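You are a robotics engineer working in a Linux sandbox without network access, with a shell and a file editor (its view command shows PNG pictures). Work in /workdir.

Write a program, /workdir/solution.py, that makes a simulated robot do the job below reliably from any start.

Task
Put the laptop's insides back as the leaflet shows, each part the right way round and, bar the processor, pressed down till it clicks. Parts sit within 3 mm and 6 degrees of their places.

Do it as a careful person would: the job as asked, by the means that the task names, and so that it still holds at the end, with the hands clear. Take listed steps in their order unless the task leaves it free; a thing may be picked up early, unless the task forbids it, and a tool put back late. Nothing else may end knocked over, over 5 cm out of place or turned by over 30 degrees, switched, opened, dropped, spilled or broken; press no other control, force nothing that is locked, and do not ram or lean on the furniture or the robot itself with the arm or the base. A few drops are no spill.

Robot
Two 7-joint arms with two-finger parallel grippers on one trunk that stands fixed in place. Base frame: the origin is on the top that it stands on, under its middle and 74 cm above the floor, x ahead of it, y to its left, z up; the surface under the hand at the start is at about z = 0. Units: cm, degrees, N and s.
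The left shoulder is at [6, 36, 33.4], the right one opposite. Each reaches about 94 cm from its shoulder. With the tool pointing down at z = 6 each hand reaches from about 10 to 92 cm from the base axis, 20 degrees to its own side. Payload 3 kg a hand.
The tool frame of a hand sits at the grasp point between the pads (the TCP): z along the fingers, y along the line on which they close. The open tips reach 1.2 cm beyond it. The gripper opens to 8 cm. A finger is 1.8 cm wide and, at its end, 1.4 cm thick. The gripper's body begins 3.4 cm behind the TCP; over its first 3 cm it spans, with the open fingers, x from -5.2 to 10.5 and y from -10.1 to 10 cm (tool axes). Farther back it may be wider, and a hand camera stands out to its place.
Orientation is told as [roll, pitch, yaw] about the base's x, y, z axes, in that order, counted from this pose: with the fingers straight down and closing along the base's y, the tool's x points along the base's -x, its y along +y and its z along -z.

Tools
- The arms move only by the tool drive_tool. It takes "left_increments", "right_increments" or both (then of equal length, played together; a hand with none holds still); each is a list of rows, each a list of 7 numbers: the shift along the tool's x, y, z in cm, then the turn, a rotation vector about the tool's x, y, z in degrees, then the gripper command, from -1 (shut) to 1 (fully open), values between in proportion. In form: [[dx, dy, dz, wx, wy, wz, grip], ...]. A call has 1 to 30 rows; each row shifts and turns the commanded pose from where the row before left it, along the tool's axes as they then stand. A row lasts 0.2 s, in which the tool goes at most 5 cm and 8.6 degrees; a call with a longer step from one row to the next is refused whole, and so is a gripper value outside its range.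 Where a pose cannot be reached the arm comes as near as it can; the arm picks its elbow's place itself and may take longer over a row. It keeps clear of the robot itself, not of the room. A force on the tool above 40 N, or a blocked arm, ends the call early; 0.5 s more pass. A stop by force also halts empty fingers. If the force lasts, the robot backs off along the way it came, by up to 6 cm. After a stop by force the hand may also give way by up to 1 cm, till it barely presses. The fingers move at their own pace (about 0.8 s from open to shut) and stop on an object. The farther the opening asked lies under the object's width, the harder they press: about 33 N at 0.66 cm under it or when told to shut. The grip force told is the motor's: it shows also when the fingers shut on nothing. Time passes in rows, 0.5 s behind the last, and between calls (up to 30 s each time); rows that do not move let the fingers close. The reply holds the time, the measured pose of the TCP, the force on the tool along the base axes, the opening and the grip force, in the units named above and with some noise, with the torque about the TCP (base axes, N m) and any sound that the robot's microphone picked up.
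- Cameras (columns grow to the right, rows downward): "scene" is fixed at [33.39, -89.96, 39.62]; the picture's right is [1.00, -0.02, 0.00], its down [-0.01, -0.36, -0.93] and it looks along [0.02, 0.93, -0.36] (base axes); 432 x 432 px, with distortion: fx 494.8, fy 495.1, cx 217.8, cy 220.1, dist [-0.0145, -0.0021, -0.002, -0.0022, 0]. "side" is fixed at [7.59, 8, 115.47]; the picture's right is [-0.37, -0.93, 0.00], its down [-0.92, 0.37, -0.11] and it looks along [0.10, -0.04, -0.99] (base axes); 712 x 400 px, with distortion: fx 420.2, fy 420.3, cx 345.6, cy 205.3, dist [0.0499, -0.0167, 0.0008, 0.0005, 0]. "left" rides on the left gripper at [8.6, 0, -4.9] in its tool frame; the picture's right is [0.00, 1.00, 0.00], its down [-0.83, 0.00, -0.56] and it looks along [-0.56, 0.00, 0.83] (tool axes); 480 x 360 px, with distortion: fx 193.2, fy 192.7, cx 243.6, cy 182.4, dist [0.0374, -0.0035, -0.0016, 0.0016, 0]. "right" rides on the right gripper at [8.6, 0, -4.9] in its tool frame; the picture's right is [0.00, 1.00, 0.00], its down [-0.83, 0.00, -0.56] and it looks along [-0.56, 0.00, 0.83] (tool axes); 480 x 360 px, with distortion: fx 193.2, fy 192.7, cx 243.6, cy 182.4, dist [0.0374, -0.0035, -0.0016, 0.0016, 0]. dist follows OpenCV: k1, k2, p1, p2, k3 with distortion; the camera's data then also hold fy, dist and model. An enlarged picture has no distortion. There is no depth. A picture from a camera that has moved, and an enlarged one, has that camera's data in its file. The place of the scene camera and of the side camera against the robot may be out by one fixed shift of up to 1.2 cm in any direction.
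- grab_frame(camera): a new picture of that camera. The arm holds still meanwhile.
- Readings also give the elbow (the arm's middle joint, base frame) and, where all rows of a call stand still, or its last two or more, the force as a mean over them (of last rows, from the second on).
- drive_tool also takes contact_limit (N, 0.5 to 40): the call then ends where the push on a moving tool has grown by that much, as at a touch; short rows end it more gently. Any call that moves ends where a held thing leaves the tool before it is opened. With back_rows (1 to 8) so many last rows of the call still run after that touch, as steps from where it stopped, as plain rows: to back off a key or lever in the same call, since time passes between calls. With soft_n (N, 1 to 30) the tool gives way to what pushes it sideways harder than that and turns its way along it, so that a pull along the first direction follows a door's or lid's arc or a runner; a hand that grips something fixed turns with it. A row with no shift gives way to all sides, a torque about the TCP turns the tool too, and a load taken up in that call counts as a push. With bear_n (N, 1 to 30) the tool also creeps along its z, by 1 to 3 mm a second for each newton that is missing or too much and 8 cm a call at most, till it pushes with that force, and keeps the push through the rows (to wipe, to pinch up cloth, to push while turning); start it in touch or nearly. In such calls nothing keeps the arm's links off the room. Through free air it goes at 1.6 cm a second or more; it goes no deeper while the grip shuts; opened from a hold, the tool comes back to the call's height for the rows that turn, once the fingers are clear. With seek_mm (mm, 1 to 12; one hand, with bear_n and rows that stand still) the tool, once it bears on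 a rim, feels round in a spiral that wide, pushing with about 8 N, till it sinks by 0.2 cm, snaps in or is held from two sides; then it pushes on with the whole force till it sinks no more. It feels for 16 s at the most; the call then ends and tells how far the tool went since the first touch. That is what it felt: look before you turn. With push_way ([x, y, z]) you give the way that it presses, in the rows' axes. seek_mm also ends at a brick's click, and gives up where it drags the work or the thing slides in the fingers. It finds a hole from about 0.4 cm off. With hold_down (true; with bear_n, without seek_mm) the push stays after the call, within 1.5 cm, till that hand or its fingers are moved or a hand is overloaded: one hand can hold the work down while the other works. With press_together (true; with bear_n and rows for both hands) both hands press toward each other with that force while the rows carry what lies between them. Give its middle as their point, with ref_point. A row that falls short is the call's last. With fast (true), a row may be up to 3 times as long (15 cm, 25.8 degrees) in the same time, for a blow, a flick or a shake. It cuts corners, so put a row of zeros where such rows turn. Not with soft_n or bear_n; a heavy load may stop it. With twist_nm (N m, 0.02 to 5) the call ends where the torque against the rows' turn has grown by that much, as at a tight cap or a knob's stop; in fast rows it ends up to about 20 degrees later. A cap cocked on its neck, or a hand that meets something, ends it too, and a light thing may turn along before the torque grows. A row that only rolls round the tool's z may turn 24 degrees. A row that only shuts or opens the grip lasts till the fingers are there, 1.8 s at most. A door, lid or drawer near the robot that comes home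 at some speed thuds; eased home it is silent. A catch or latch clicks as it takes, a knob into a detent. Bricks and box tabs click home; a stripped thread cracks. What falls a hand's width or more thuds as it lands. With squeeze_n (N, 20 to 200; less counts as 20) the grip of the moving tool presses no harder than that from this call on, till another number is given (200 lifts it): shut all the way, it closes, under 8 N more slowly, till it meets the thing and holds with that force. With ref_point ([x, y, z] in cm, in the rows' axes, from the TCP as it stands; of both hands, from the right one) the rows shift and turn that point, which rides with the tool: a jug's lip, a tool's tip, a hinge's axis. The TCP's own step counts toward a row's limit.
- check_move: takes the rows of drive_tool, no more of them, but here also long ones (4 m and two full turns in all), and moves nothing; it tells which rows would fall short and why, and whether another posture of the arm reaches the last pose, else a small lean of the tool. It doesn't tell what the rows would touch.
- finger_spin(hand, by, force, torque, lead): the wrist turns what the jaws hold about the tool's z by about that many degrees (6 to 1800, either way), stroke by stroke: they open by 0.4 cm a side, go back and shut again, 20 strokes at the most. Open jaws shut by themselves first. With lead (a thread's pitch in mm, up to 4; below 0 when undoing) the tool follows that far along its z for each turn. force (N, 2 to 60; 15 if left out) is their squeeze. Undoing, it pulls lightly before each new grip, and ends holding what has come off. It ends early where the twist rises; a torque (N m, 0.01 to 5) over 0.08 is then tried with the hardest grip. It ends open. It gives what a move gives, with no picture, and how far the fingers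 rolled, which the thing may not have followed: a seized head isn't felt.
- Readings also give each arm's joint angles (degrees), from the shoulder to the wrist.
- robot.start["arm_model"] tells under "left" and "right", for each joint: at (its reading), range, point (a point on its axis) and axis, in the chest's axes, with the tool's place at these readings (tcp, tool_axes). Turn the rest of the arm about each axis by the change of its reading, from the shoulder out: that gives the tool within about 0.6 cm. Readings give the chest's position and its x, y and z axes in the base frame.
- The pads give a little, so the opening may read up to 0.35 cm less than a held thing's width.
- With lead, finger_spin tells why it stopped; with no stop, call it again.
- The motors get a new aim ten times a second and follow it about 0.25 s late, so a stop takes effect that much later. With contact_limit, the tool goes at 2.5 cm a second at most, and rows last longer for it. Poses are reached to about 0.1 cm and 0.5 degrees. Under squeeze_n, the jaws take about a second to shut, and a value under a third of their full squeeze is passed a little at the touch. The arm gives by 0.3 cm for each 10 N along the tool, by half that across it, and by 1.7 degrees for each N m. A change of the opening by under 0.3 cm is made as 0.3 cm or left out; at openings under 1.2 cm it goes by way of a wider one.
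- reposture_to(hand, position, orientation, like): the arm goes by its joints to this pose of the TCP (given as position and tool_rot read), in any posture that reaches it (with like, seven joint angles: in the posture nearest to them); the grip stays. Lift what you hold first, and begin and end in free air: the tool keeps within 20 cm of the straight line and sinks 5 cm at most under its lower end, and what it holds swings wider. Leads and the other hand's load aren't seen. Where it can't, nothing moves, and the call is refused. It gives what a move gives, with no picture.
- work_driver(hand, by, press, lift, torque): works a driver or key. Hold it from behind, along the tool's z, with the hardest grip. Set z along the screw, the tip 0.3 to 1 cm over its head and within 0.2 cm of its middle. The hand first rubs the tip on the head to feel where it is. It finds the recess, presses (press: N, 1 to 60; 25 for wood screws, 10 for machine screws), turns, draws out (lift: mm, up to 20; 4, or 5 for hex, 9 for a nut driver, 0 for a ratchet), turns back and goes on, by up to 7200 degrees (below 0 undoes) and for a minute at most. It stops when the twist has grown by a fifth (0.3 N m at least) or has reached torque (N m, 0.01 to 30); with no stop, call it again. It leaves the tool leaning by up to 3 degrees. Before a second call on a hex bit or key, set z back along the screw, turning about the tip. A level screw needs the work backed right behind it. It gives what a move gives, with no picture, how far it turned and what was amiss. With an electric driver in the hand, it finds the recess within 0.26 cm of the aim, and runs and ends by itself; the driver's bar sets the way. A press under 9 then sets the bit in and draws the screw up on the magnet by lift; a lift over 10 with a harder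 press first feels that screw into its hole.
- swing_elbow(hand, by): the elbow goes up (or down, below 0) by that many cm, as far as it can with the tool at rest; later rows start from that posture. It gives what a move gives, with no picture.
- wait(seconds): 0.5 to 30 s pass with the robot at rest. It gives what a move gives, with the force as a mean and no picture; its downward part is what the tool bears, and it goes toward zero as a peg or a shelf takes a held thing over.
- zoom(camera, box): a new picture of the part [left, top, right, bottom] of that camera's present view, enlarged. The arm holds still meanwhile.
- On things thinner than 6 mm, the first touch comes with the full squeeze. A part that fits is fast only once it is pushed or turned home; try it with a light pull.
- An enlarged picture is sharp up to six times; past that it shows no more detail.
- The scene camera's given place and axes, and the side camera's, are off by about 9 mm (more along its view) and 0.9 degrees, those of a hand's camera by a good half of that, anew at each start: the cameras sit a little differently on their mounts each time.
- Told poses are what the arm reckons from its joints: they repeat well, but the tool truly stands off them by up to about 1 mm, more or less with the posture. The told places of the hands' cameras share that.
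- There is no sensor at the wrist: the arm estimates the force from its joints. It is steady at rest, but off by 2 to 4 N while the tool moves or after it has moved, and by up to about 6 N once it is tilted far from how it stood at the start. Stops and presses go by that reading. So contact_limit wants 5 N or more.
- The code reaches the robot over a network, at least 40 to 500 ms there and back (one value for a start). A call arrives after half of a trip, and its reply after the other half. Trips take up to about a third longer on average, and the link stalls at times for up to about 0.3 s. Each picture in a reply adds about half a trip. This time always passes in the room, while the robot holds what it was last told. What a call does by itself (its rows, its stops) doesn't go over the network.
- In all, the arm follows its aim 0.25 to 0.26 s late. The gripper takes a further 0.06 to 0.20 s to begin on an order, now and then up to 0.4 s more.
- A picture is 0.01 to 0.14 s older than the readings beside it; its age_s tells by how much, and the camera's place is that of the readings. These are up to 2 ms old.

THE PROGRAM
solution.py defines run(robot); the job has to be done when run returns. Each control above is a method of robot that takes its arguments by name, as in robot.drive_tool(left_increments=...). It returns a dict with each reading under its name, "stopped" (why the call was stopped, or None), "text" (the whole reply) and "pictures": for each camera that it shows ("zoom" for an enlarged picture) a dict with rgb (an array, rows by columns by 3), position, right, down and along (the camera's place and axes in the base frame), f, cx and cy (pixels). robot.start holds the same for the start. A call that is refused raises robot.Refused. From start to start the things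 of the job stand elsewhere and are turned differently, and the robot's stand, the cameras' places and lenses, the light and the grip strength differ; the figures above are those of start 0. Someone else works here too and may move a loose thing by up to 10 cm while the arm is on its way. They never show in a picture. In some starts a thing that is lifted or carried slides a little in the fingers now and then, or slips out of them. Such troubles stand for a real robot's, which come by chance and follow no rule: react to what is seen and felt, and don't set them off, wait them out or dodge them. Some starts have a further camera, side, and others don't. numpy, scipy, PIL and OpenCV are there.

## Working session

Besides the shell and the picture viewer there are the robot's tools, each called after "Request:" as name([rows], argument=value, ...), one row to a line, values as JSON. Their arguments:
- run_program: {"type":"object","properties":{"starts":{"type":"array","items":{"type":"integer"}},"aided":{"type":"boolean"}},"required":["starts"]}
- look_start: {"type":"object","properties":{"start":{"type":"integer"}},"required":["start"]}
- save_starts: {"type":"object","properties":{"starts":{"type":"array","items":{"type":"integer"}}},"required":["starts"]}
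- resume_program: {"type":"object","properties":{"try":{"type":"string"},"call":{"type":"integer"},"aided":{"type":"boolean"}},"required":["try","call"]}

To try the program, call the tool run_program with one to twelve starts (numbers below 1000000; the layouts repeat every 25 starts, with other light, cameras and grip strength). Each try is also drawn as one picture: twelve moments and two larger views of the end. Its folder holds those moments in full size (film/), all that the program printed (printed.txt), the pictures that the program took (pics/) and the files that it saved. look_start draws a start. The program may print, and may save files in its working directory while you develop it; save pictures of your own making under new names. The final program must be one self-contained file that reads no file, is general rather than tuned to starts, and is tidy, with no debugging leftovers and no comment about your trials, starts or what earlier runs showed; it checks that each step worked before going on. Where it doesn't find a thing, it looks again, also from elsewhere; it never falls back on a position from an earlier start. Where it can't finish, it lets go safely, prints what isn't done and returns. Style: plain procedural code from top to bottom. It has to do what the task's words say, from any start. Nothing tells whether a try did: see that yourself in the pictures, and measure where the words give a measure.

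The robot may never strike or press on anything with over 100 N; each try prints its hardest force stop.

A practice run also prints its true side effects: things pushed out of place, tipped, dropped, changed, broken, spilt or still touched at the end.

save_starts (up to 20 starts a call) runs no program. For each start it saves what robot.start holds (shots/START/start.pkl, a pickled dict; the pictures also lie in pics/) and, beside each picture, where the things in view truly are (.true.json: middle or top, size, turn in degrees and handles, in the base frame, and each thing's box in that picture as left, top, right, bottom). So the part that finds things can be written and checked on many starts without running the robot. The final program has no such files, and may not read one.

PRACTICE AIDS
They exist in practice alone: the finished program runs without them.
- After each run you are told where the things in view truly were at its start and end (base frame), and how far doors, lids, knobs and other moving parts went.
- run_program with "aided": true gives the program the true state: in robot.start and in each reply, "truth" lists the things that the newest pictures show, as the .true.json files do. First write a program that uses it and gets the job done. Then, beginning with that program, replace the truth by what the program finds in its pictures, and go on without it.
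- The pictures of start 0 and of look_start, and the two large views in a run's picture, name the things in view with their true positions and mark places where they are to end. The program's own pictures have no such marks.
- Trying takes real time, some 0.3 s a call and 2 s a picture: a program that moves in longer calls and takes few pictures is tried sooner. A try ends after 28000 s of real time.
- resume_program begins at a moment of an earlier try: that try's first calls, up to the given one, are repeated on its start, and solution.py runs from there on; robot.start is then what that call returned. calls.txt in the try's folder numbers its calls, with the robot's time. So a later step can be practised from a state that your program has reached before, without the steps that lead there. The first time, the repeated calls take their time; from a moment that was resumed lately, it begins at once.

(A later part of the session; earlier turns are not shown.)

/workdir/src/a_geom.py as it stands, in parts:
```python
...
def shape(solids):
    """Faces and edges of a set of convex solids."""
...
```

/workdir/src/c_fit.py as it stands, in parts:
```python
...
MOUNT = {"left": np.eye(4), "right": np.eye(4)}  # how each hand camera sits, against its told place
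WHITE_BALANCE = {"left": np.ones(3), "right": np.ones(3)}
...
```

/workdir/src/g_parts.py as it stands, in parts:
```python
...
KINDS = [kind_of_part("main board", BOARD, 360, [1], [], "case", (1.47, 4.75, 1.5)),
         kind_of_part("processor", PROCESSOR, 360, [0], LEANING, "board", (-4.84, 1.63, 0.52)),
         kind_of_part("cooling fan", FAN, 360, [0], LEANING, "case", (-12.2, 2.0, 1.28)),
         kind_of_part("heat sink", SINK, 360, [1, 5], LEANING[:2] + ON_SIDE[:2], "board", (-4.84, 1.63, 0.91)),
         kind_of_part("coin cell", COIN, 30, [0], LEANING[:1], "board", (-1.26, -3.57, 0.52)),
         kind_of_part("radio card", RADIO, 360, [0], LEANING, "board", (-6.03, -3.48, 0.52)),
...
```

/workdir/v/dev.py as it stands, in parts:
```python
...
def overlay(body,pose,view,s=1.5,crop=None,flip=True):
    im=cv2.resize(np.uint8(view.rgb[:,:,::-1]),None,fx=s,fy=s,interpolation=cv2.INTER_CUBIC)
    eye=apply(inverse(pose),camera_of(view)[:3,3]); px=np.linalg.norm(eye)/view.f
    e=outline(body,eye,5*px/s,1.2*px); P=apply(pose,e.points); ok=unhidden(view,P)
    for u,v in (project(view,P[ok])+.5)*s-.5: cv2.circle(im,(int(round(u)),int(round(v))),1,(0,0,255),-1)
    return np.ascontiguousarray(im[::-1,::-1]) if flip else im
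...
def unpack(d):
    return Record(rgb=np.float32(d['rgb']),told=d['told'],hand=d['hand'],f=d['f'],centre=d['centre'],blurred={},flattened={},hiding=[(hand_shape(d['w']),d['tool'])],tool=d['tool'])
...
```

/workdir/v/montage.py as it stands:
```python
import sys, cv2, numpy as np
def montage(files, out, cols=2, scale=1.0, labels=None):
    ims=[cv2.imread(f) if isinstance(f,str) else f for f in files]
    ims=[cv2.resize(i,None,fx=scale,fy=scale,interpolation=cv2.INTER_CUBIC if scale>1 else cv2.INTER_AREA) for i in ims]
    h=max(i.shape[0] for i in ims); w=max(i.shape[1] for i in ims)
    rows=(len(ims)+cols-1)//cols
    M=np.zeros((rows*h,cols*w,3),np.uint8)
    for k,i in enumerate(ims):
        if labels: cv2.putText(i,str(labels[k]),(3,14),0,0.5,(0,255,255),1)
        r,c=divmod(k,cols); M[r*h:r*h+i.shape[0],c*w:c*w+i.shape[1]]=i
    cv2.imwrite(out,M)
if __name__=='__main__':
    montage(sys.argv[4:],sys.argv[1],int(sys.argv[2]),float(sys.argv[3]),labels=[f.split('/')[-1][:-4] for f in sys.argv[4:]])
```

View /workdir/runs/028_start0/film.png

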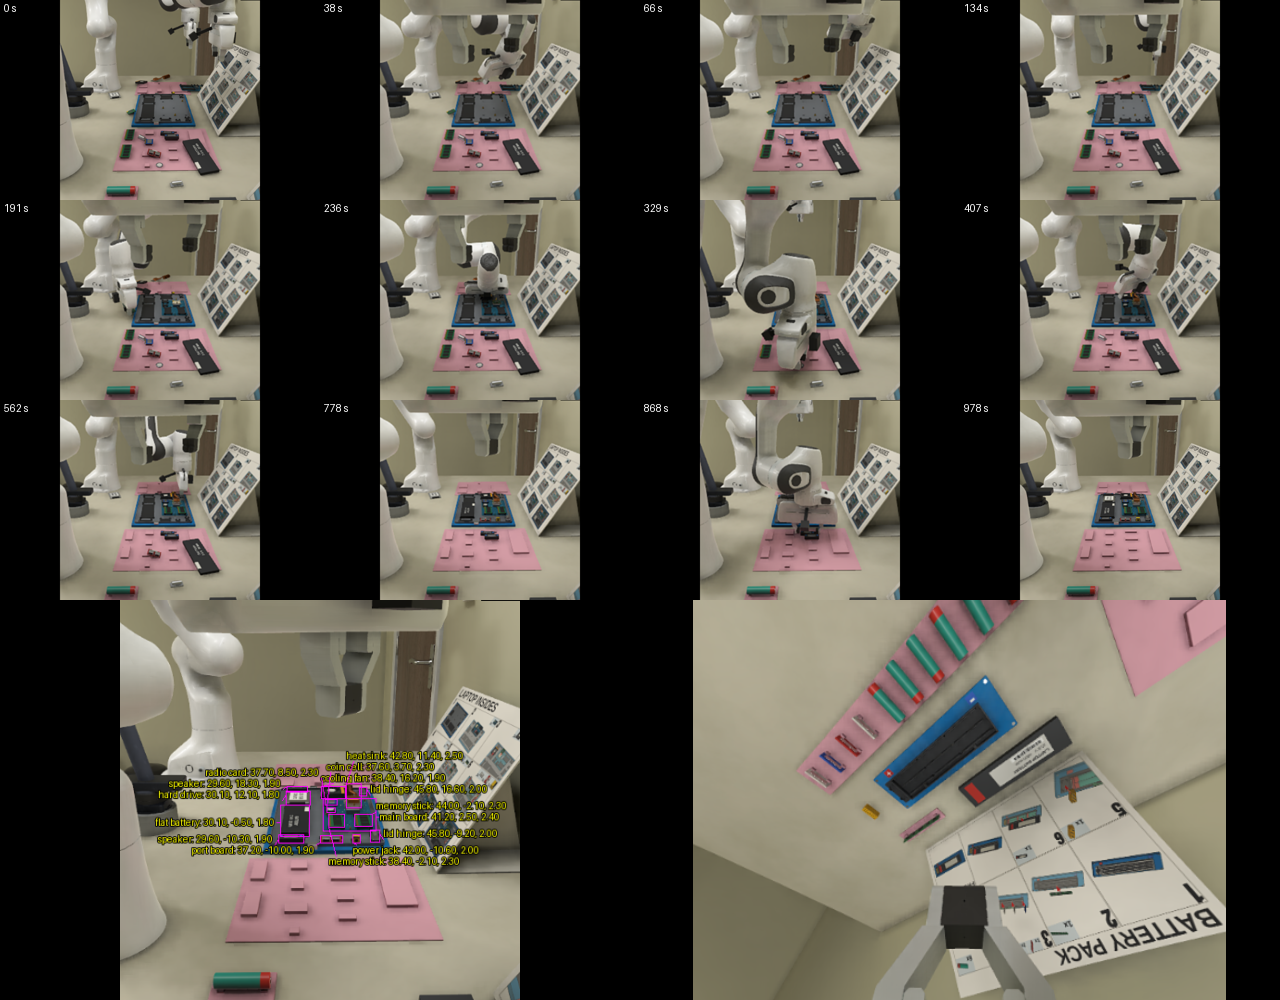

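```bash
cd /workdir && v/show runs/028_start6/log.txt 'zzz' 170 | sed -n '1,2p;20,200p' | head -90; echo ======; v/show runs/028_start10/log.txt 'zzz' 170 | sed -n '1,2p;20,200p' | grep -v -E "^ (seat|touch |bear)" | head -130
```

```text
calib [29 28s] right [36.41 -15.93 0.05] yaw -90 tilt 0 [1.05 1.08 1.1 ]
calib [55 60s] left [36.42 -16.02 -0.03] yaw -90 tilt 0 [1.02 1.05 1.09]
MAIN BOARD [111 123s]
 examine [119 160s] main board left True [48.66 16.32 1.62] yaw 134 tilt 0 ev 0.51 
 plan [119 160s] main board left SEAT w 2.97 [-0.44 1.23 1.31] pitch 0 depth 1.01 drop 0.00 spread 0.9 cost 1.0
 hold [128 176s] w 2.97 [0.04 0.02 -0.02] [0.01 0.03 0.18] 0.52
 hold [131 182s] w 2.97 [-0.13 0. 0.04] [0.11 0.04 -0.15] 0.45
 seat [-0. 0.01 0. 0.01 0. -0.04]
 release [136 189s] [0. -0.04 0.13 -0.15 0.01 -0.05] [0.7, -0.5, 2.2]
 examine [146 203s] main board right True [41.15 -17.41 2.55] yaw -90 tilt 1 ev 0.52 [-0.01 0. 0.13 0.39 0.01 -0.05]
 touch [146 203s] right [42.39 -16.98 4.1 ] yaw 0 tilt 0
 touched [150 210s] [-0.07 -0.03 0.13] [-0.4, -0.8, 4.0]
 bear [151 212s] 12 {soft_n: 3} [0.04 0. -0.02] [-2.5, -2.5, 13.4]
 HEARD [152 214s] drive_tool heard: snap
 bear [152 214s] 20 {soft_n: 3} [-0.03 -0.01 -0.08] [-1.6, -1.7, 18.2]
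PROCESSOR [153 216s]
 recognise [159 220s] 2 views cpu 1 [22.71 -23.03 0.48] yaw -50 tilt 14
 examine [159 220s] processor right True [22.66 -23.03 0.65] yaw -50 tilt 14 ev 0.34 
 plan [159 220s] processor left ASIDE [36. 14.02 0.2 ] yaw -90 tilt 0 w 3.50 [0. -0.5 0.3] pitch -12 depth 0.20 drop 0.00 spread 0.7 cost 3.2
 TROUBLE [164 234s] the processor is no longer where it was
 recognise [173 249s] 2 views cpu 1 None
 examine [173 249s] processor right False False False 
 recognise [176 252s] 1 views cpu 1 
 processor [16.9 -28.9 0.17] yaw -61 tilt 3
 examine [182 257s] processor right True [16.9 -28.9 0.17] yaw -61 tilt 2 ev 0.76 
 plan [182 257s] processor left ASIDE [36. 14.02 0.2 ] yaw -90 tilt 0 w 3.50 [0. 0.5 0.3] pitch -12 depth 0.14 drop 0.00 spread 0.9 cost 3.7
 check row 26: the arm would meet the robots body; short by 1.8 cm and 3.0 degrees; no clear posture reaches the las
 check row 27: the arm would meet the robots body; short by 1.3 cm and 0.0 degrees; no clear posture reaches the las
 check row 27: the arm would meet the robots body; short by 1.3 cm and 0.0 degrees; no clear posture reaches the las
 check row 27: the arm would meet the other arm; short by 3.7 cm and 0.0 degrees; no clear posture reaches the last p
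 stretch [188 263s] left [-19.0, -29.3, -19.3, 142.1, -10.3, 66.1, 8.0]
 check row 21: the arm would meet the robots body; short by 1.7 cm and 4.0 degrees; no clear posture reaches the las
 check row 23: the arm would meet the robots body; short by 1.4 cm and 0.0 degrees; no clear posture reaches the las
 check row 25: the arm would meet the robots body; short by 1.4 cm and 0.0 degrees; no clear posture reaches the las
 check row 27: the arm would meet the other arm; short by 3.7 cm and 0.0 degrees; no clear posture reaches the last p
 TROUBLE [195 270s] the left hand has no way to [17. -29. 5.]
 plan [195 270s] processor left ASIDE [36. 14.02 0.2 ] yaw -90 tilt 0 w 3.50 [0. 0.5 0.3] pitch -12 depth 0.14 drop 0.00 spread 0.9 cost 5.7
 check row 21: the arm would meet the robots body; short by 1.7 cm and 4.0 degrees; no clear posture reaches the las
 check row 23: the arm would meet the robots body; short by 1.4 cm and 0.0 degrees; no clear posture reaches the las
 check row 25: the arm would meet the robots body; short by 1.4 cm and 0.0 degrees; no clear posture reaches the las
 check row 27: the arm would meet the other arm; short by 3.7 cm and 0.0 degrees; no clear posture reaches the last p
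 stretch [199 270s] left [15.7, -35.3, -2.5, 154.0, -1.4, 61.2, 14.5]
 check row 21: the arm would meet the robots body; short by 1.9 cm and 4.0 degrees; no clear posture reaches the las
 check row 23: the arm would meet the robots body; short by 1.6 cm and 0.0 degrees; no clear posture reaches the las
 check row 25: the arm would meet the robots body; short by 1.6 cm and 0.0 degrees; no clear posture reaches the las
 check row 27: the arm would meet the other arm; short by 3.3 cm and 0.0 degrees; no clear posture reaches the last p
 TROUBLE [206 275s] the left hand has no way to [17. -29. 5.]
 plan [206 275s] processor left ASIDE [36. 14.02 0.2 ] yaw -90 tilt 0 w 3.50 [0. 0.5 0.3] pitch -12 depth 0.14 drop 0.00 spread 0.9 cost 8.2
 check row 21: the arm would meet the robots body; short by 1.9 cm and 4.0 degrees; no clear posture reaches the las
 check row 23: the arm would meet the robots body; short by 1.6 cm and 0.0 degrees; no clear posture reaches the las
 check row 25: the arm would meet the robots body; short by 1.6 cm and 0.0 degrees; no clear posture reaches the las
 check row 27: the arm would meet the other arm; short by 3.3 cm and 0.0 degrees; no clear posture reaches the last p
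 stretch [210 275s] left [15.5, -35.3, -2.1, 154.1, -1.7, 61.1, 14.7]
 check row 21: the arm would meet the robots body; short by 1.7 cm and 4.0 degrees; no clear posture reaches the las
 check row 23: the arm would meet the robots body; short by 1.4 cm and 0.0 degrees; no clear posture reaches the las
 check row 25: the arm would meet the robots body; short by 1.4 cm and 0.0 degrees; no clear posture reaches the las
 check row 27: the arm would meet the other arm; short by 3.7 cm and 0.0 degrees; no clear posture reaches the last p
 TROUBLE [217 281s] the left hand has no way to [17. -29. 5.]
 plan [217 281s] processor left ASIDE [36. 14.02 0.2 ] yaw -90 tilt 0 w 3.50 [0. 0.5 0.3] pitch -12 depth 0.14 drop 0.00 spread 0.9 cost 10.7
 check row 21: the arm would meet the robots body; short by 1.7 cm and 4.0 degrees; no clear posture reaches the las
 check row 23: the arm would meet the robots body; short by 1.4 cm and 0.0 degrees; no clear posture reaches the las
 check row 25: the arm would meet the robots body; short by 1.4 cm and 0.0 degrees; no clear posture reaches the las
 check row 27: the arm would meet the other arm; short by 3.7 cm and 0.0 degrees; no clear posture reaches the last p
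 stretch [221 281s] left [15.6, -35.3, -2.4, 154.0, -1.3, 61.2, 14.4]
 check row 21: the arm would meet the robots body; short by 2.0 cm and 4.0 degrees; no clear posture reaches the las
 check row 23: the arm would meet the robots body; short by 1.6 cm and 0.0 degrees; no clear posture reaches the las
 check row 25: the arm would meet the robots body; short by 1.6 cm and 0.0 degrees; no clear posture reaches the las
 check row 27: the arm would meet the other arm; short by 3.3 cm and 0.0 degrees; no clear posture reaches the last p
 TROUBLE [228 286s] the left hand has no way to [17. -29. 5.]
 plan [228 286s] processor left ASIDE [36. 14.02 0.2 ] yaw -90 tilt 0 w 3.50 [0. 0.5 0.3] pitch -12 depth 0.14 drop 0.00 spread 0.9 cost 13.2
 check row 21: the arm would meet the robots body; short by 2.0 cm and 4.0 degrees; no clear posture reaches the las
 check row 23: the arm would meet the robots body; short by 1.6 cm and 0.0 degrees; no clear posture reaches the las
 check row 25: the arm would meet the robots body; short by 1.6 cm and 0.0 degrees; no clear posture reaches the las
 check row 27: the arm would meet the other arm; short by 3.3 cm and 0.0 degrees; no clear posture reaches the last p
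 stretch [232 286s] left [15.5, -35.3, -2.1, 154.1, -1.7, 61.1, 14.7]
 check row 21: the arm would meet the robots body; short by 1.7 cm and 4.0 degrees; no clear posture reaches the las
 check row 23: the arm would meet the robots body; short by 1.4 cm and 0.0 degrees; no clear posture reaches the las
 check row 25: the arm would meet the robots body; short by 1.4 cm and 0.0 degrees; no clear posture reaches the las
 check row 27: the arm would meet the other arm; short by 3.7 cm and 0.0 degrees; no clear posture reaches the last p
 TROUBLE [239 292s] the left hand has no way to [17. -29. 5.]
 slideplan [239 292s] processor (left, array([2.5 , 4.33, 0. ]))
 touch [239 292s] left [16.76 -29.14 1.75] yaw -120 tilt 20
 check row 17: the arm would meet the robots body; short by 2.1 cm and 4.0 degrees; another posture of the arm reach
 check row 19: the arm would meet the robots body; short by 1.7 cm and 0.0 degrees; another posture of the arm reach
 check row 21: the arm would meet the robots body; short by 1.8 cm and 0.0 degrees; another posture of the arm reach
 check row 23: the arm would meet the other arm; short by 2.0 cm and 0.0 degrees; another posture of the arm reaches 
 stretch [243 292s] left [15.6, -35.3, -2.4, 154.0, -1.3, 61.1, 14.4]
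 check row 17: the arm would meet the robots body; short by 2.2 cm and 4.0 degrees; another posture of the arm reach
 check row 19: the arm would meet the robots body; short by 1.9 cm and 0.0 degrees; another posture of the arm reach
 check row 21: the arm would meet the robots body; short by 1.9 cm and 0.0 degrees; another posture of the arm reach
======
calib [29 22s] right [36.45 4.09 0.09] yaw -90 tilt 0 [0.94 1. 1.07]
calib [55 51s] left [36.42 4.06 -0.06] yaw -90 tilt 0 [0.84 0.9 0.95]
MAIN BOARD [111 112s]
 examine [119 150s] main board left True [47.9 42.75 1.39] yaw 10 tilt 5 ev 0.52 
 plan [119 150s] main board left SEAT w 2.97 [-0.44 1.23 1.31] pitch 0 depth 1.01 drop 0.00 spread 0.9 cost 0.1
 hold [128 162s] w 2.96 [0.04 -0.01 -0.03] [0.04 -0.14 0.01] 0.38
 hold [131 167s] w 2.96 [0.02 0.02 -0.02] [0.1 0.33 0.2 ] 0.40
 release [136 173s] [-0.03 -0.06 0.15 0.01 -0.03 -0.16] [0.8, -0.1, 0.6]
 examine [144 180s] main board left True [41.15 2.56 2.43] yaw -90 tilt 0 ev 0.57 [-0.01 -0.02 0.12 0.01 -0.25 0. ]
 touched [148 187s] [0.06 -0.01 0.22] [-0.2, 0.0, 1.3]
 HEARD [150 191s] drive_tool heard: snap
PROCESSOR [151 192s]
 examine [157 197s] processor left True [18.04 -5.1 0.06] yaw 147 tilt 2 ev 0.75 
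 plan [157 197s] processor left SEAT w 3.50 [-0.5 0. 0.3] pitch -12 depth 0.11 drop 0.05 spread 0.9 cost 3.4
 hold [166 210s] w 3.44 [-0.04 0.03 0. ] [-0.03 -0.67 -0.06] 0.65
 hold [169 215s] w 3.36 [-0.01 0.01 0. ] [0.01 0.23 0.2 ] 0.57
 release [174 221s] [-0.02 0. 0.01 0.21 -0.1 -0.21] [1.4, 0.9, 1.9]
 examine [182 230s] processor left True [42.78 7.41 2.06] yaw -90 tilt 0 ev 0.70 [-0.02 -0.01 -0.11 -0.12 0.22 0.01]
COOLING FAN [182 230s]
 examine [188 235s] cooling fan left True [15.61 19.65 0.52] yaw 44 tilt 0 ev 0.65 
 plan [188 235s] cooling fan right SEAT w 5.60 [0. 0. 1.1] pitch 0 depth 0.81 drop 0.00 spread 0.9 cost 2.2
 TROUBLE [193 248s] the cooling fan is no longer where it was
 recognise [202 264s] 2 views cpu 1 [12.24 15.3 -0.12] yaw 44 tilt 1
 examine [202 264s] cooling fan left True [12.22 15.28 0.42] yaw 44 tilt 1 ev 0.33 
 plan [202 264s] cooling fan right SEAT w 5.60 [0. 0. 1.1] pitch 0 depth 0.88 drop 0.00 spread 0.9 cost 2.3
 TROUBLE [208 279s] the cooling fan is no longer where it was
 examine [218 297s] cooling fan left True [12. 15.06 0.51] yaw 45 tilt 0 ev 0.62 
 plan [218 297s] cooling fan right SEAT w 5.60 [-1.2 0. 1.1] pitch -24 depth 1.00 drop 0.00 spread 0.9 cost 3.5
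 hold [230 320s] w 5.52 [-0.07 -0.04 -0.05] [0.01 1.29 0.04] 0.53
 hold [233 325s] w 5.52 [-0.03 0.08 -0.02] [0.19 -0.14 0.47] 0.58
 release [238 331s] [0.03 -0.03 0.18 -0.11 0.03 0.1 ] [-2.4, 0.3, 1.4]
 examine [248 346s] cooling fan left True [38.47 16.26 1.97] yaw -90 tilt 0 ev 0.65 [0.04 0.01 0.14 -0.13 -0.16 0.1 ]
 touched [252 352s] [0.03 0.04 0.18] [1.7, 0.8, 2.6]
 HEARD [254 356s] drive_tool heard: snap
HEAT SINK [255 358s]
 examine [261 362s] heat sink left True [18.14 6.76 1.02] yaw 8 tilt 1 ev 0.59 
 plan [261 362s] heat sink right SEAT w 2.55 [0. 0. 1.12] pitch 0 depth 0.73 drop 0.00 spread 0.9 cost 0.5
 hold [273 384s] w 2.52 [0. -0.05 -0.05] [0.05 -0.49 -0.32] 0.52
 hold [276 388s] w 2.52 [0.03 0.06 -0. ] [-0.04 -0.11 -0.24] 0.53
 release [281 394s] [-0.04 0.06 0.13 0.07 0.04 -0.14] [-0.7, -0.6, 2.5]
 examine [291 408s] heat sink left True [42.8 11.41 2.51] yaw -90 tilt 1 ev 0.54 [-0. -0.04 0.29 -1.33 -0.76 0.01]
 touched [295 414s] [0.04 -0.03 0.26] [-0.5, 1.2, 2.4]
 HEARD [298 420s] drive_tool heard: snap
COIN CELL [299 422s]
 examine [307 431s] coin cell right True [39.59 -35.94 0.4 ] yaw 10 tilt 3 ev 0.71 
 plan [307 431s] coin cell right SEAT w 2.00 [0. 0. 0.32] pitch 0 depth 0.17 drop 0.00 spread 0.9 cost 2.7
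 STOPPED [314 441s] drive_tool stopped in row 1 (right hand): the force on the tool passed its limit at 40 N (the readings are from after the stop); the commanded pose is
 TROUBLE [314 441s] the coin cell was not gripped as planned
 recognise [321 448s] 2 views cpu 0 [38.76 -35.96 0.22] yaw 9 tilt 3
 examine [321 448s] coin cell right True [38.75 -35.96 0.39] yaw 9 tilt 4 ev 0.74 
 plan [321 448s] coin cell right SEAT w 2.00 [0. 0. 0.32] pitch 12 depth 0.15 drop 0.00 spread 0.4 cost 7.1
 TROUBLE [328 458s] the coin cell was not gripped as planned
 examine [335 464s] coin cell right True [38.98 -36.26 0.36] yaw 9 tilt 4 ev 0.74 
 slideplan [335 464s] coin cell (right, array([2.5 , -4.33, 0. ]))
 touched [339 475s] [0.09 0.03 -0. ] [-0.6, 0.2, -0.3]
 recognise [347 483s] 2 views cpu 0 [40.97 -39.77 0.03] yaw 10 tilt 2
 examine [347 483s] coin cell right True [40.97 -39.77 0.22] yaw 8 tilt 3 ev 0.75 
 plan [347 483s] coin cell right SEAT w 2.00 [0. 0. 0.32] pitch -12 depth 0.23 drop 0.06 spread 0.9 cost 4.9
 STOPPED [354 494s] drive_tool stopped in row 1 (right hand): the force on the tool passed its limit at 40 N (the readings are from after the stop); the commanded pose is
 TROUBLE [354 494s] the coin cell was not gripped as planned
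 examine [362 503s] coin cell right True [40.72 -39.77 0.19] yaw 9 tilt 2 ev 0.73 
 plan [362 503s] coin cell right SEAT w 2.00 [0. 0. 0.32] pitch 12 depth 0.25 drop 0.08 spread 0.7 cost 5.1
 STOPPED [369 513s] drive_tool stopped in row 1 (right hand): the force on the tool passed its limit at 40 N (the readings are from after the stop); the commanded pose is
 TROUBLE [369 513s] the coin cell was not gripped as planned
 recognise [376 520s] 2 views cpu 0 [39.74 -41.06 -0.05] yaw 0 tilt 5
 examine [376 520s] coin cell right True [39.75 -41.07 0.11] yaw -0 tilt 6 ev 0.61 
 plan [376 520s] coin cell right SEAT w 2.00 [0. 0. 0.32] pitch -12 depth 0.26 drop 0.08 spread 0.9 cost 4.7
 hold [385 531s] w 1.80 [-0.08 0.01 -0.06] [-0.04 -4.31 -0. ] 0.60
 hold [388 535s] w 1.80 [-0.02 0.04 -0.04] [0. -0.67 0.02] 0.58
 release [394 553s] [0.67 -0.46 0.27 -0.14 -0.6 -0.46] [1.3, 5.0, 4.3]
 recognise [402 560s] 2 views cpu 0 [38.24 3.37 2.21] yaw -129 tilt 16
 examine [402 560s] coin cell right True [38.21 3.38 2.37] yaw -128 tilt 14 ev 0.58 [0.62 -0.5 0.09 -6.35 -12.06 -7.57]
 plan [402 560s] coin cell right SEAT w 2.00 [0. 0. 0.32] pitch -12 depth 0.26 drop 0.08 spread 0.9 cost 4.2
 TROUBLE [409 571s] the coin cell was not gripped as planned
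 recognise [416 578s] 2 views cpu 0 [37.73 3.83 2.1 ] yaw -86 tilt 18
 examine [416 578s] coin cell right True [37.7 3.82 2.23] yaw -86 tilt 15 ev 0.60 [0.11 -0.03 -0.04 4.6 -13.9 4.56]
 touched [420 584s] [0.01 -0.01 -0. ] [-1.5, -0.2, 0.6]
 STOPPED [424 591s] drive_tool stopped in row 2 (right hand): the force on the tool passed its limit at 40 N (the readings are from after the stop); the commanded pose is
 examine [430 595s] coin cell right True [37.69 3.75 2.21] yaw -90 tilt 1 ev 0.59 [0.07 -0.12 -0.06 -0.1 -0.66 -0.07]
 touched [434 603s] [-0.04 0.05 -0.03] [-0.4, -0.2, -0.5]
 examine [444 616s] coin cell right True [37.64 3.67 2.22] yaw -90 tilt 1 ev 0.57 [0.01 -0.2 -0.06 -0.39 -0.89 -0.18]
 plan [444 616s] coin cell right ASIDE [44. -35.92 0.2 ] yaw 180 tilt 0 w 2.00 [0. 0. 0.32] pitch 24 depth 0.28 drop 0.00 spread 0.7 cost 6.7
 STOPPED [452 626s] drive_tool stopped in row 2 (right hand): the held thing left the tool; the commanded pose is now the measured one
 TROUBLE [452 626s] the coin cell did not come up: stopped in row 2 (right hand): the held thing left the tool; the commanded pose is now the measured one
 release [452 626s] [-6.35 39.62 3.57 -0.92 -0.67 89.62] [-1.0, 0.1, -1.6]
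 recognise [460 632s] 2 views cpu 0 [37.43 3.7 2.06] yaw 145 tilt 18
 examine [460 632s] coin cell right True [37.46 3.73 2.21] yaw 145 tilt 15 ev 0.60 [-0.2 -0.16 -0.06 -9.79 11.32 -4.88]
 slideplan [460 632s] coin cell (left, array([-4.33, 2.5 , 0. ]))
 touched [467 654s] [0.03 -0. -0.24] [1.7, -0.1, 2.4]
 recognise [475 666s] 2 views cpu 0 None
 examine [475 666s] coin cell left False False False 
 recognise [478 668s] 1 views cpu 0 
 coin cell [37.53 3.78 1.42] yaw 20 tilt 1
 examine [484 673s] coin cell left True [37.42 3.82 2.09] yaw 20 tilt 7 ev 0.61 [-0.16 -0.01 -0.03 2.37 -6.43 -9.79]
 touched [488 679s] [-0.02 0.01 0.11] [0.2, 1.2, 3.0]
 examine [498 690s] coin cell left True [37.44 3.81 2.11] yaw 30 tilt 1 ev 0.60 [-0.15 -0.03 -0.01 0.28 0.45 -0.14]
 touched [502 697s] [-0.08 -0.07 0.09] [2.2, -0.1, 2.7]
 examine [512 709s] coin cell left True [37.43 3.87 2.08] yaw 30 tilt 0 ev 0.59 [-0.16 0.03 -0.04 0.18 -0.12 -0.12]
 plan [512 709s] coin cell left ASIDE [20. 0.08 0. ] yaw 135 tilt 0 w 2.00 [0. 0. 0.32] pitch -24 depth 0.24 drop 0.00 spread 0.7 cost 7.7
 hold [522 727s] w 1.76 [0.06 -0.02 0. ] [-0.2 0.9 0.04] 0.58
 hold [525 731s] w 1.76 [0.03 0.05 0.02] [-0.14 0.34 0.15] 0.58
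 release [529 736s] [0. -0. 0.09 0.13 -0.15 0.06] [2.5, -0.9, 2.4]
 TROUBLE [531 739s] the coin cell did not come up: stopped in row 2 (right hand): the held thing left the tool; the commanded pose is now the measured one
Stopped: the coin cell did not come up: stopped in row 2 (right hand): the held thing left the tool; the commanded pose is now the measured one
Not done: coin cell, radio card, memory stick, memory stick, lid hinge, lid hinge, port board, power jack, flat battery, hard drive, speaker, speaker
end [534 747s] cpu 64
```

```bash
cd /workdir && v/show runs/028_start7/log.txt 'zzz' 150 | sed -n '1,2p;20,400p' | grep -E "TROUBLE|STOPPED|slide|stretch|^[A-Z]|calib|recognise|ASIDE|False|inspect|seek" | head -90; grep inspect runs/028_start0/log.txt | cut -c1-100
```

```text
calib [29 32s] right [36.46 -6.07 0.07] yaw -90 tilt 0 [1.05 1.08 1.17]
calib [55 69s] left [36.4 -6.01 -0.03] yaw -90 tilt 0 [0.96 1.02 1.11]
MAIN BOARD [111 149s]
PROCESSOR [151 241s]
COOLING FAN [184 293s]
HEAT SINK [226 372s]
COIN CELL [266 437s]
 stretch [268 442s] right [-148.5, 57.8, 124.2, 138.5, -44.5, 85.1, 37.8]
RADIO CARD [308 505s]
MEMORY STICK [345 557s]
 bear [369 606s] 7 {seek_mm: 2} [0.01 -0.08 -0.1 ] [-5.5, 13.6, 7.9]
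MEMORY STICK [384 629s]
LID HINGE [422 684s]
LID HINGE [460 740s]
PORT BOARD [502 816s]
 STOPPED [538 872s] drive_tool stopped in row 3 (right hand): the force on the tool passed its limit at 40 N (the readings are from after the stop); t
POWER JACK [539 874s]
 recognise [600 985s] 2 views cpu 0 [42.41 -20.68 1.58] yaw -88 tilt 16
 recognise [625 1020s] 2 views cpu 0 [41.67 -20.67 1.6 ] yaw -94 tilt 16
 recognise [700 1127s] 2 views cpu 0 [41.72 -20.63 1.6 ] yaw -87 tilt 16
 STOPPED [718 1157s] drive_tool stopped in row 6 (right hand): it sank and bears again, or is held from two sides; the commanded pose is now the measu
 bear [718 1157s] 7 {seek_mm: 2} [0.13 0.04 -0.18] [-3.2, -0.2, 1.6]
FLAT BATTERY [733 1182s]
HARD DRIVE [770 1238s]
 slideplan [778 1252s] hard drive (right, array([4.5 , -7.79, 0. ]))
 STOPPED [816 1356s] drive_tool stopped in row 6 (right hand): it sank and bears again, or is held from two sides; the commanded pose is now the measu
 bear [816 1356s] 7 {seek_mm: 2} [-0.01 0. -0.2 ] [-2.2, 0.6, 1.5]
SPEAKER [831 1380s]
 STOPPED [869 1443s] drive_tool stopped in row 3 (left hand): the force on the tool passed its limit at 40 N (the readings are from after the stop); t
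SPEAKER [870 1444s]
inspect main board True [0.01 -0.04 0.01 -0.03 0.44 0.14]
inspect processor True [0. 0. 0. -0. 0. -0.]
inspect cooling fan True [0. 0.02 0.08 0.43 -0.65 -0.02]
inspect heat sink True [-0.03 -0.06 0.12 -1. 0.35 -0.02]
inspect coin cell True [-0.03 -0.07 0.1 0.05 -0.2 -0.01]
inspect radio card True [-0.01 -0.04 -0.02 0.35 -0.06 -0. ]
inspect memory stick True [-0.03 -0.05 -0. -0.31 -0.55 -0.08]
inspect memory stick True [-0.02 -0.03 -0.02 -0.28 0.19 -0.05]
inspect lid hinge True [0. -0.01 0.11 -0.21 -0.18 -0.15]
inspect lid hinge True [0.05 -0.03 0.12 -0.04 -0.57 0.15]
inspect port board True [0.02 -0.01 0.11 -0.09 0.24 -0.06]
inspect power jack True [0.01 -0.01 0.12 -0.18 -0.27 -0.08]
inspect flat battery True [0.03 -0.01 0.03 0.34 -0.73 -0.15]
inspect hard drive True [-0.02 -0.01 0.03 -0.14 -0.09 -0.05]
inspect speaker True [-0.04 0.03 0.04 -0.08 0.08 0.1 ]
inspect speaker True [0.03 0. 0.09 0.54 -0.54 0.09]
All parts are in place.
inspect main board True [-0.02 -0.02 -0.03  0.43  0.26  0.08]
inspect processor True [ 0.  0.  0. -0.  0.  0.]
inspect cooling fan True [-0.    0.02  0.06  0.15 -0.43  0.04]
inspect heat sink True [-0.04 -0.05  0.15 -1.16 -0.39 -0.58]
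inspect coin cell True [-0.04 -0.07  0.09 -0.62  0.31  0.27]
inspect radio card True [-0.02 -0.04 -0.06  0.62 -0.02 -0.29]
inspect memory stick True [-0.04 -0.03 -0.11  0.12 -0.69  0.  ]
inspect memory stick True [-0.05 -0.03 -0.07  0.15 -0.08  0.12]
inspect lid hinge True [ 0.04  0.03  0.05 -0.03 -0.25 -0.1 ]
inspect lid hinge True [-0.02 -0.03  0.16 -0.68 -0.17  0.62]
inspect port board True [-0.02 -0.02  0.02 -0.26 -0.25  0.12]
inspect power jack True [ 0.01  0.    0.07 -0.23 -0.7  -0.19]
inspect flat battery True [ 0.01 -0.01  0.04  0.32 -0.55 -0.12]
inspect hard drive True [-0.03 -0.02  0.01 -0.14 -0.58  0.04]
inspect speaker True [-0.02  0.01  0.08 -0.12 -0.14  0.27]
inspect speaker True [-0.01 -0.01  0.07 -0.44 -0.55  0.66]
```

```bash
cd /workdir && v/show runs/028_start7/log.txt 'zzz' 150 | sed -n '/^POWER JACK/,/^FLAT/p' | head -80;  v/show runs/028_start7/log.txt 'zzz' 150 | sed -n '/^HARD DRIVE/,/^SPEAK/p' | head -40; grep -h touched runs/028_start*/log.txt | wc -l
```

```text
POWER JACK [539 874s]
 examine [548 896s] power jack left True [61.31 25.18 0.59] yaw 33 tilt 7 ev 0.58 
 plan [548 896s] power jack left SEAT w 1.60 [0. 0. 1.2] pitch -12 depth 0.73 drop 0.00 spread 0.9 cost 1.7
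 hold [557 914s] w 1.51 [-0.43 0.01 0.24] [0.34 -5.69 -0.15] 0.72
 hold [560 922s] w 1.51 [0.04 -0.02 0.03] [0.42 0.33 -0.17] 0.71
 seat [0.03 0.03 -0.01 0. -0. -0.03]
 release [565 930s] [0.05 -0.04 0.25 -0.04 0.3 0.03] [0.3, -1.2, 1.2]
 examine [575 947s] power jack right True [42.24 -20.64 2.23] yaw -89 tilt 9 ev 0.71 [0.34 -0.01 0.28 -1.32 -8.85 1.08]
 plan [575 947s] power jack right SEAT w 1.60 [0. 0. 1.2] pitch 0 depth 0.80 drop 0.00 spread 0.9 cost 0.3
 hold [584 963s] w 1.52 [-0.31 0.04 0.2 ] [0.13 1.8 0.15] 0.73
 hold [587 966s] w 1.52 [-0.01 0.02 -0.02] [0.14 -1.28 0.02] 0.67
 seat [-0. 0.05 -0. 0. 0. 0.01]
 release [592 974s] [0.02 0.02 0.19 -0.05 -0.17 0.5 ] [0.6, -0.3, 0.1]
 recognise [600 985s] 2 views cpu 0 [42.41 -20.68 1.58] yaw -88 tilt 16
 examine [600 985s] power jack right True [42.25 -20.68 2.17] yaw -88 tilt 16 ev 0.70 [0.42 -0.05 0.23 -0.72 -15.93 1.89]
 plan [600 985s] power jack right SEAT w 1.60 [0. 0. 1.2] pitch 0 depth 0.80 drop 0.00 spread 0.9 cost 0.6
 hold [609 999s] w 1.52 [-0.42 -0.02 0.18] [0.17 -1.26 -0.07] 0.79
 hold [612 1002s] w 1.52 [-0.02 -0.02 0.01] [0.2 -0.07 0.01] 0.79
 seat [0.03 0.04 0. 0. -0. -0.03]
 release [617 1010s] [0.01 0.02 0.12 -0.31 -0.23 0.28] [-1.4, 1.2, 1.1]
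 recognise [625 1020s] 2 views cpu 0 [41.67 -20.67 1.6 ] yaw -94 tilt 16
 examine [625 1020s] power jack right True [41.84 -20.66 2.2 ] yaw -95 tilt 17 ev 0.66 [-0.34 -0.03 0.26 -1.87 16.69 -4.38]
 plan [625 1020s] power jack right SEAT w 1.60 [0. 0. 1.2] pitch 0 depth 0.80 drop 0.00 spread 0.9 cost 0.2
 hold [634 1036s] w 1.51 [-0.45 0.04 0.21] [0.1 -3.22 0.05] 0.64
 hold [637 1039s] w 1.51 [0.09 -0.01 -0.04] [0.18 -0.89 -0.04] 0.78
 seat [-0.02 0.05 0. -0. 0. 0.01]
 release [642 1047s] [0.04 0.02 0.16 -0.14 0.23 -0.25] [-1.4, -0.9, 0.1]
 examine [650 1059s] power jack right True [42.23 -20.67 2.23] yaw -91 tilt 9 ev 0.69 [0.31 -0.04 0.27 -1.38 -8.41 -0.42]
 plan [650 1059s] power jack right SEAT w 1.40 [0. 0. 1.2] pitch 0 depth 0.72 drop 0.00 spread 0.9 cost 0.4
 hold [659 1074s] w 1.33 [-0.41 -0.03 0.24] [0.21 -1.91 -0.21] 0.67
 hold [662 1077s] w 1.33 [0. -0.02 0. ] [0.16 -0.57 -0.12] 0.59
 seat [0.02 0.12 0.01 -0. 0. 0. ]
 release [667 1085s] [0.03 0. 0.08 -0.17 0.13 0.12] [-1.8, -0.5, -1.1]
 examine [675 1094s] power jack right True [42.07 -20.77 2.22] yaw -92 tilt 12 ev 0.68 [0.06 -0.25 0.27 -11.68 0.3 -1.97]
 plan [675 1094s] power jack right SEAT w 1.60 [0. 0. 1.2] pitch 0 depth 0.76 drop 0.00 spread 0.9 cost 0.2
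 hold [684 1107s] w 1.52 [-0.26 -0.07 0.17] [0.06 4.54 -0.01] 0.70
 hold [687 1110s] w 1.52 [0. 0.02 0. ] [0.14 0.02 0.13] 0.72
 seat [0.01 0.04 0. 0. -0. -0.01]
 release [692 1118s] [-0.01 -0. 0.26 -0.1 0.11 0.16] [-1.7, 2.2, -1.8]
 recognise [700 1127s] 2 views cpu 0 [41.72 -20.63 1.6 ] yaw -87 tilt 16
 examine [700 1127s] power jack right True [41.89 -20.61 2.2 ] yaw -87 tilt 16 ev 0.65 [-0.29 0.01 0.26 -2.12 16.07 2.64]
 plan [700 1127s] power jack right SEAT w 1.60 [0. 0. 1.2] pitch 0 depth 0.80 drop 0.00 spread 0.9 cost 0.2
 hold [709 1140s] w 1.52 [-0.05 -0.03 -0.04] [0.14 0.68 -0.31] 0.68
 hold [712 1143s] w 1.52 [0.01 -0. 0.03] [0.12 0.96 -0.19] 0.67
 seat [0.01 0.01 0. 0. -0. -0.02]
 STOPPED [718 1157s] drive_tool stopped in row 6 (right hand): it sank and bears again, or is held from two sides; the commanded pose is now the measu
 bear [718 1157s] 7 {seek_mm: 2} [0.13 0.04 -0.18] [-3.2, -0.2, 1.6]
 release [718 1157s] [0.18 0.04 0.17 -0.08 0.54 0.47] [-3.2, -0.2, 1.6]
 examine [726 1166s] power jack right True [42.08 -20.63 2.13] yaw -90 tilt 1 ev 0.69 [0.08 -0. 0.17 -1.41 0.03 0.36]
 touch [726 1166s] right [42. -20.64 3.82] yaw -90 tilt 0
 touched [730 1175s] [0.02 0.06 0.1 ] [-1.2, 0.1, -0.4]
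 bear [731 1178s] 12 {soft_n: 3} [0. 0. -0.03] [-2.8, 0.9, 12.8]
 HEARD [732 1180s] drive_tool heard: snap
 bear [732 1180s] 20 {soft_n: 3} [-0.02 -0.01 -0.13] [-5.1, 0.2, 18.4]
FLAT BATTERY [733 1182s]
HARD DRIVE [770 1238s]
 examine [778 1252s] hard drive left True [9.62 21.29 0.28] yaw 20 tilt 1 ev 0.65 
 slideplan [778 1252s] hard drive (right, array([4.5 , -7.79, 0. ]))
 touch [778 1252s] right [9.95 21.17 2.14] yaw -20 tilt 45
 touched [785 1278s] [-0.08 0.08 0.14] [-0.2, 0.8, 0.0]
 examine [795 1301s] hard drive left True [14.07 13.65 0.31] yaw 20 tilt 1 ev 0.70 
 plan [795 1301s] hard drive right SEAT w 5.40 [0. 0. 0.8] pitch 0 depth 0.62 drop 0.00 spread 0.9 cost 1.7
 hold [807 1326s] w 5.30 [-0.04 0.03 -0.06] [0.12 0.06 0.07] 0.65
 hold [810 1331s] w 5.30 [0.05 -0.05 -0.08] [0.15 0.03 -0.19] 0.64
 seat [-0.05 0.02 0. -0. -0. 0.01]
 STOPPED [816 1356s] drive_tool stopped in row 6 (right hand): it sank and bears again, or is held from two sides; the commanded pose is now the measu
 bear [816 1356s] 7 {seek_mm: 2} [-0.01 0. -0.2 ] [-2.2, 0.6, 1.5]
 release [816 1356s] [0.01 0.04 0.18 0.21 0.99 -0.49] [-2.2, 0.6, 1.5]
 examine [824 1365s] hard drive right True [30.15 2.04 1.88] yaw -90 tilt 1 ev 0.64 [-0.04 -0.02 0.13 -0.58 0.7 -0.37]
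 touch [824 1365s] right [30.18 2.06 3.41] yaw 90 tilt 0
 touched [828 1373s] [-0.05 -0.02 0.14] [0.0, 0.2, 0.7]
 bear [829 1376s] 12 {soft_n: 3} [0.02 0.02 -0.02] [0.9, -0.6, 11.6]
 HEARD [830 1378s] drive_tool heard: snap
 bear [830 1378s] 20 {soft_n: 3} [0.01 -0.04 -0.11] [-0.6, -1.0, 18.8]
SPEAKER [831 1380s]
41
```

```bash
cd /workdir && cat v/dev.py && cat > v/kept.py <<'E'
import pickle,sys
def load(run):
    out=[]
    with open('/workdir/runs/%s/kept.pkl'%run,'rb') as f:
        while True:
            try: out.append(pickle.load(f))
            except EOFError: return out
E
```

```text
import sys,pickle,time,glob,json
sys.path.insert(0,'/workdir/v')
import numpy as np, cv2
np.set_printoptions(precision=2,suppress=True,linewidth=170)
for f in sorted(glob.glob('/workdir/src/[a-w]_*.py')): exec(compile(open(f).read(),f,'exec'))
from montage import montage
import ortho as O
def overlay(body,pose,view,s=1.5,crop=None,flip=True):
    im=cv2.resize(np.uint8(view.rgb[:,:,::-1]),None,fx=s,fy=s,interpolation=cv2.INTER_CUBIC)
    eye=apply(inverse(pose),camera_of(view)[:3,3]); px=np.linalg.norm(eye)/view.f
    e=outline(body,eye,5*px/s,1.2*px); P=apply(pose,e.points); ok=unhidden(view,P)
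    for u,v in (project(view,P[ok])+.5)*s-.5: cv2.circle(im,(int(round(u)),int(round(v))),1,(0,0,255),-1)
    return np.ascontiguousarray(im[::-1,::-1]) if flip else im
def orth(view,pose,x0,x1,y0,y1,z,s,grid=0.5):
    return O.ortho(dict(rgb=np.uint8(view.rgb),f=view.f,cx=view.centre[0],cy=view.centre[1]),pose,x0,x1,y0,y1,z,s,T=camera_of(view),grid=grid)[0]
def face_offsets(body,pose,views,reach=0.25,thr=0.015):
    sets=pose if views is None else [(pose,views)]
    ms=[(all_matches(body,p,v,reach),p) for p,v in sets]
    for m,p in ms: m.pull=m.by_pose[:,:3]@p[:3,:3]
    m=Record(**{k:np.concatenate([vars(m)[k] for m,_ in ms]) for k in vars(ms[0][0])})
    a,b=body.sides[m.edge].T; t=unit(body.ends[m.edge,1]-body.ends[m.edge,0])
    A=np.linalg.inv(np.stack([body.planes[a,:3],body.planes[b,:3],t],1))
    pull=m.pull
    n=len(body.planes); J=np.zeros((len(a),n)); i=np.arange(len(a))
    J[i,a]+=dot(pull,A[:,:,0]); J[i,b]+=dot(pull,A[:,:,1])
    step=np.zeros(n)
    for w in (5,4,3,2,2,1.5,1.5,1.2):
        miss=(m.offset-(J@step)[:,None])/(w*m.stride[:,None]); c=m.strength*np.exp(-.5*miss**2); k=c.argmax(1)
        W=m.weight*c[i,k]/0.03**2; H=(J.T*W)@J+np.eye(n)/0.15**2
        step=np.linalg.solve(H,J.T@(W*m.offset[i,k]))
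    sd=np.sqrt(np.diag(np.linalg.inv(H)))
    for s,(c,col) in enumerate(body.solids):
        if col is None: continue
        idx=np.where(body.owner==s)[0]; out=[]
        if len(idx)>8:
            ax=np.argmax(np.abs(body.planes[idx,:3]).max(0)*0+[(np.abs(body.planes[idx,k])<1e-4).sum() for k in range(3)])
            side=[j for j in idx if abs(body.planes[j,ax])<1e-4]; o=[k for k in range(3) if k!=ax]
            if side:
                B=np.c_[body.planes[side][:,o],np.ones(len(side))]/sd[side,None]
                r=np.linalg.lstsq(B,step[side]/sd[side],rcond=None)[0]
                out.append('c{}={} dr={:.2f}'.format(''.join('xyz'[k] for k in o),c.mean(0)[o]+r[:2],r[2]))
            idx=[j for j in idx if j not in side]
        for j in idx:
            k=np.abs(body.planes[j,:3]).argmax(); sg=body.planes[j,k]
            if abs(sg)>0.99 and sd[j]<0.04: out.append('xyz'[k]+('1' if sg>0 else '0')+'=%.2f'%((-body.planes[j,3]+step[j])*sg)+('(%+.2f)'%(step[j]*sg) if abs(step[j])>thr else ''))
        print(' ',s,c.mean(0).round(1),' '.join(sorted(out)))

def unpack(d):
    return Record(rgb=np.float32(d['rgb']),told=d['told'],hand=d['hand'],f=d['f'],centre=d['centre'],blurred={},flattened={},hiding=[(hand_shape(d['w']),d['tool'])],tool=d['tool'])
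def lib(name): exec(open('/workdir/v/'+name).read().split('\nif __na'+'me__')[0],globals())
```

```bash
cd /workdir && export OMP_NUM_THREADS=1 OPENBLAS_NUM_THREADS=1 && cat >> v/dev.py <<'E'
from kept import load
def use_view(d):
    MOUNT[d['hand']]=d['mount']; WHITE_BALANCE[d['hand']]=d['wb']; return unpack(d)
def kind(name): return next(k for k in KINDS if k.name==name)
def tile(ims,cols,out):
    h=max(i.shape[0] for i in ims); w=max(i.shape[1] for i in ims); R=-(-len(ims)//cols); M=np.zeros((R*h,cols*w,3),np.uint8)
    for k,i in enumerate(ims): M[k//cols*h:k//cols*h+i.shape[0],k%cols*w:k%cols*w+i.shape[1]]=i
    cv2.imwrite(out,M)
E
cat > /tmp/t1.py <<'E'
exec(open('/workdir/v/dev.py').read())
K=[k for k in load('028_start7') if k[1]=='power jack' and k[0]=='hold']
ims=[]
for k in [K[2],K[3],K[-2],K[-1]]:
    v=use_view(k[4][0]); ims.append(overlay(kind('power jack').body,k[3],v,1.3))
tile(ims,2,'/tmp/a.png')
E
python3 /tmp/t1.py
```

```text
(no output)
```

View /tmp/a.png

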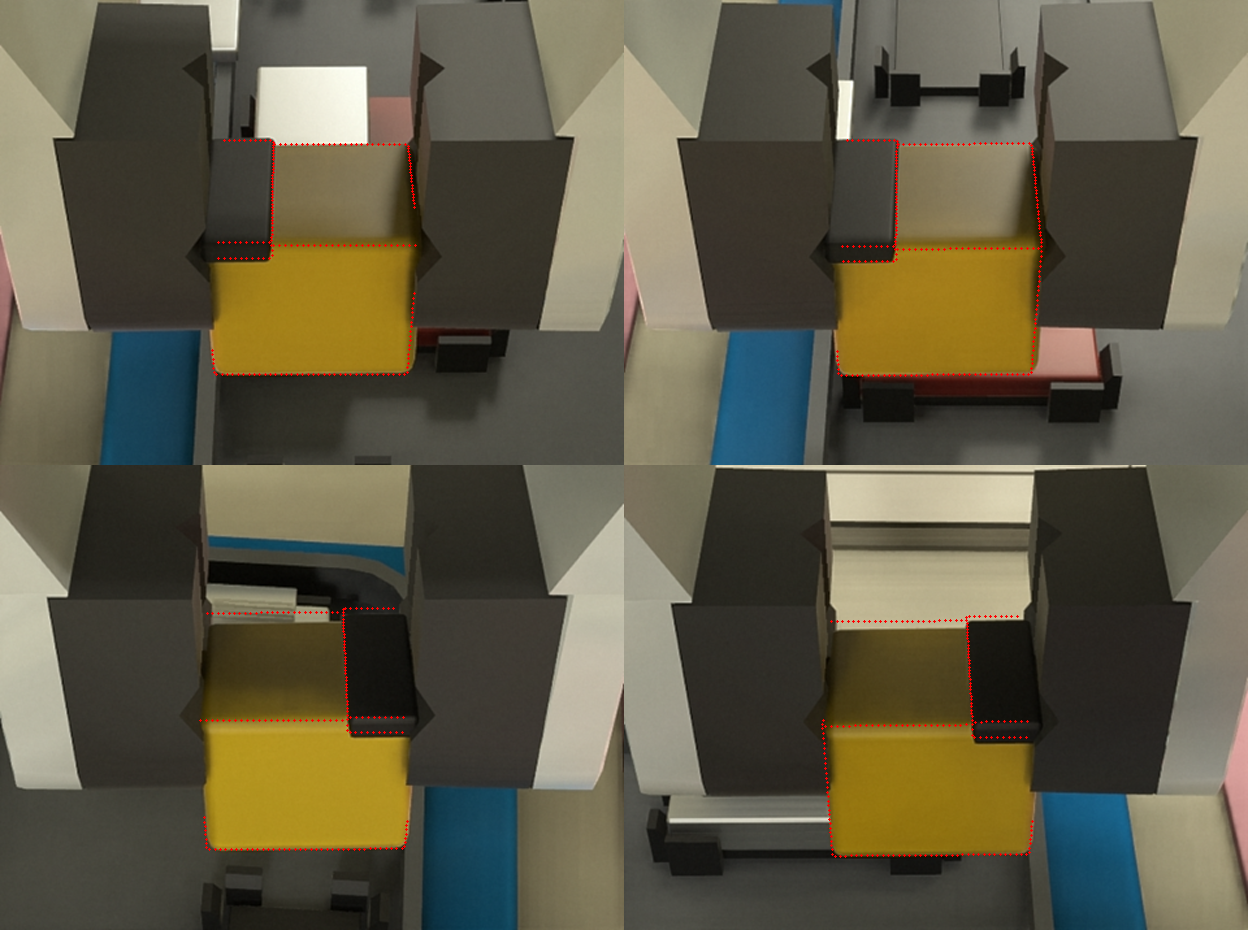

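```bash
cd /workdir && export OMP_NUM_THREADS=1 OPENBLAS_NUM_THREADS=1 && cat > /tmp/t1.py <<'E'
exec(open('/workdir/v/dev.py').read())
K=load('028_start0')
ims=[]
for n in ['cooling fan','speaker','flat battery','hard drive','heat sink','port board','lid hinge','coin cell','radio card']:
    k=[k for k in K if k[1]==n and k[0]=='hold'][1]
    v=use_view(k[4][0]); ims.append(overlay(kind(n).body,k[3],v,1.1))
tile(ims,3,'/tmp/a.png')
E
python3 /tmp/t1.py
```

```text
(no output)
```

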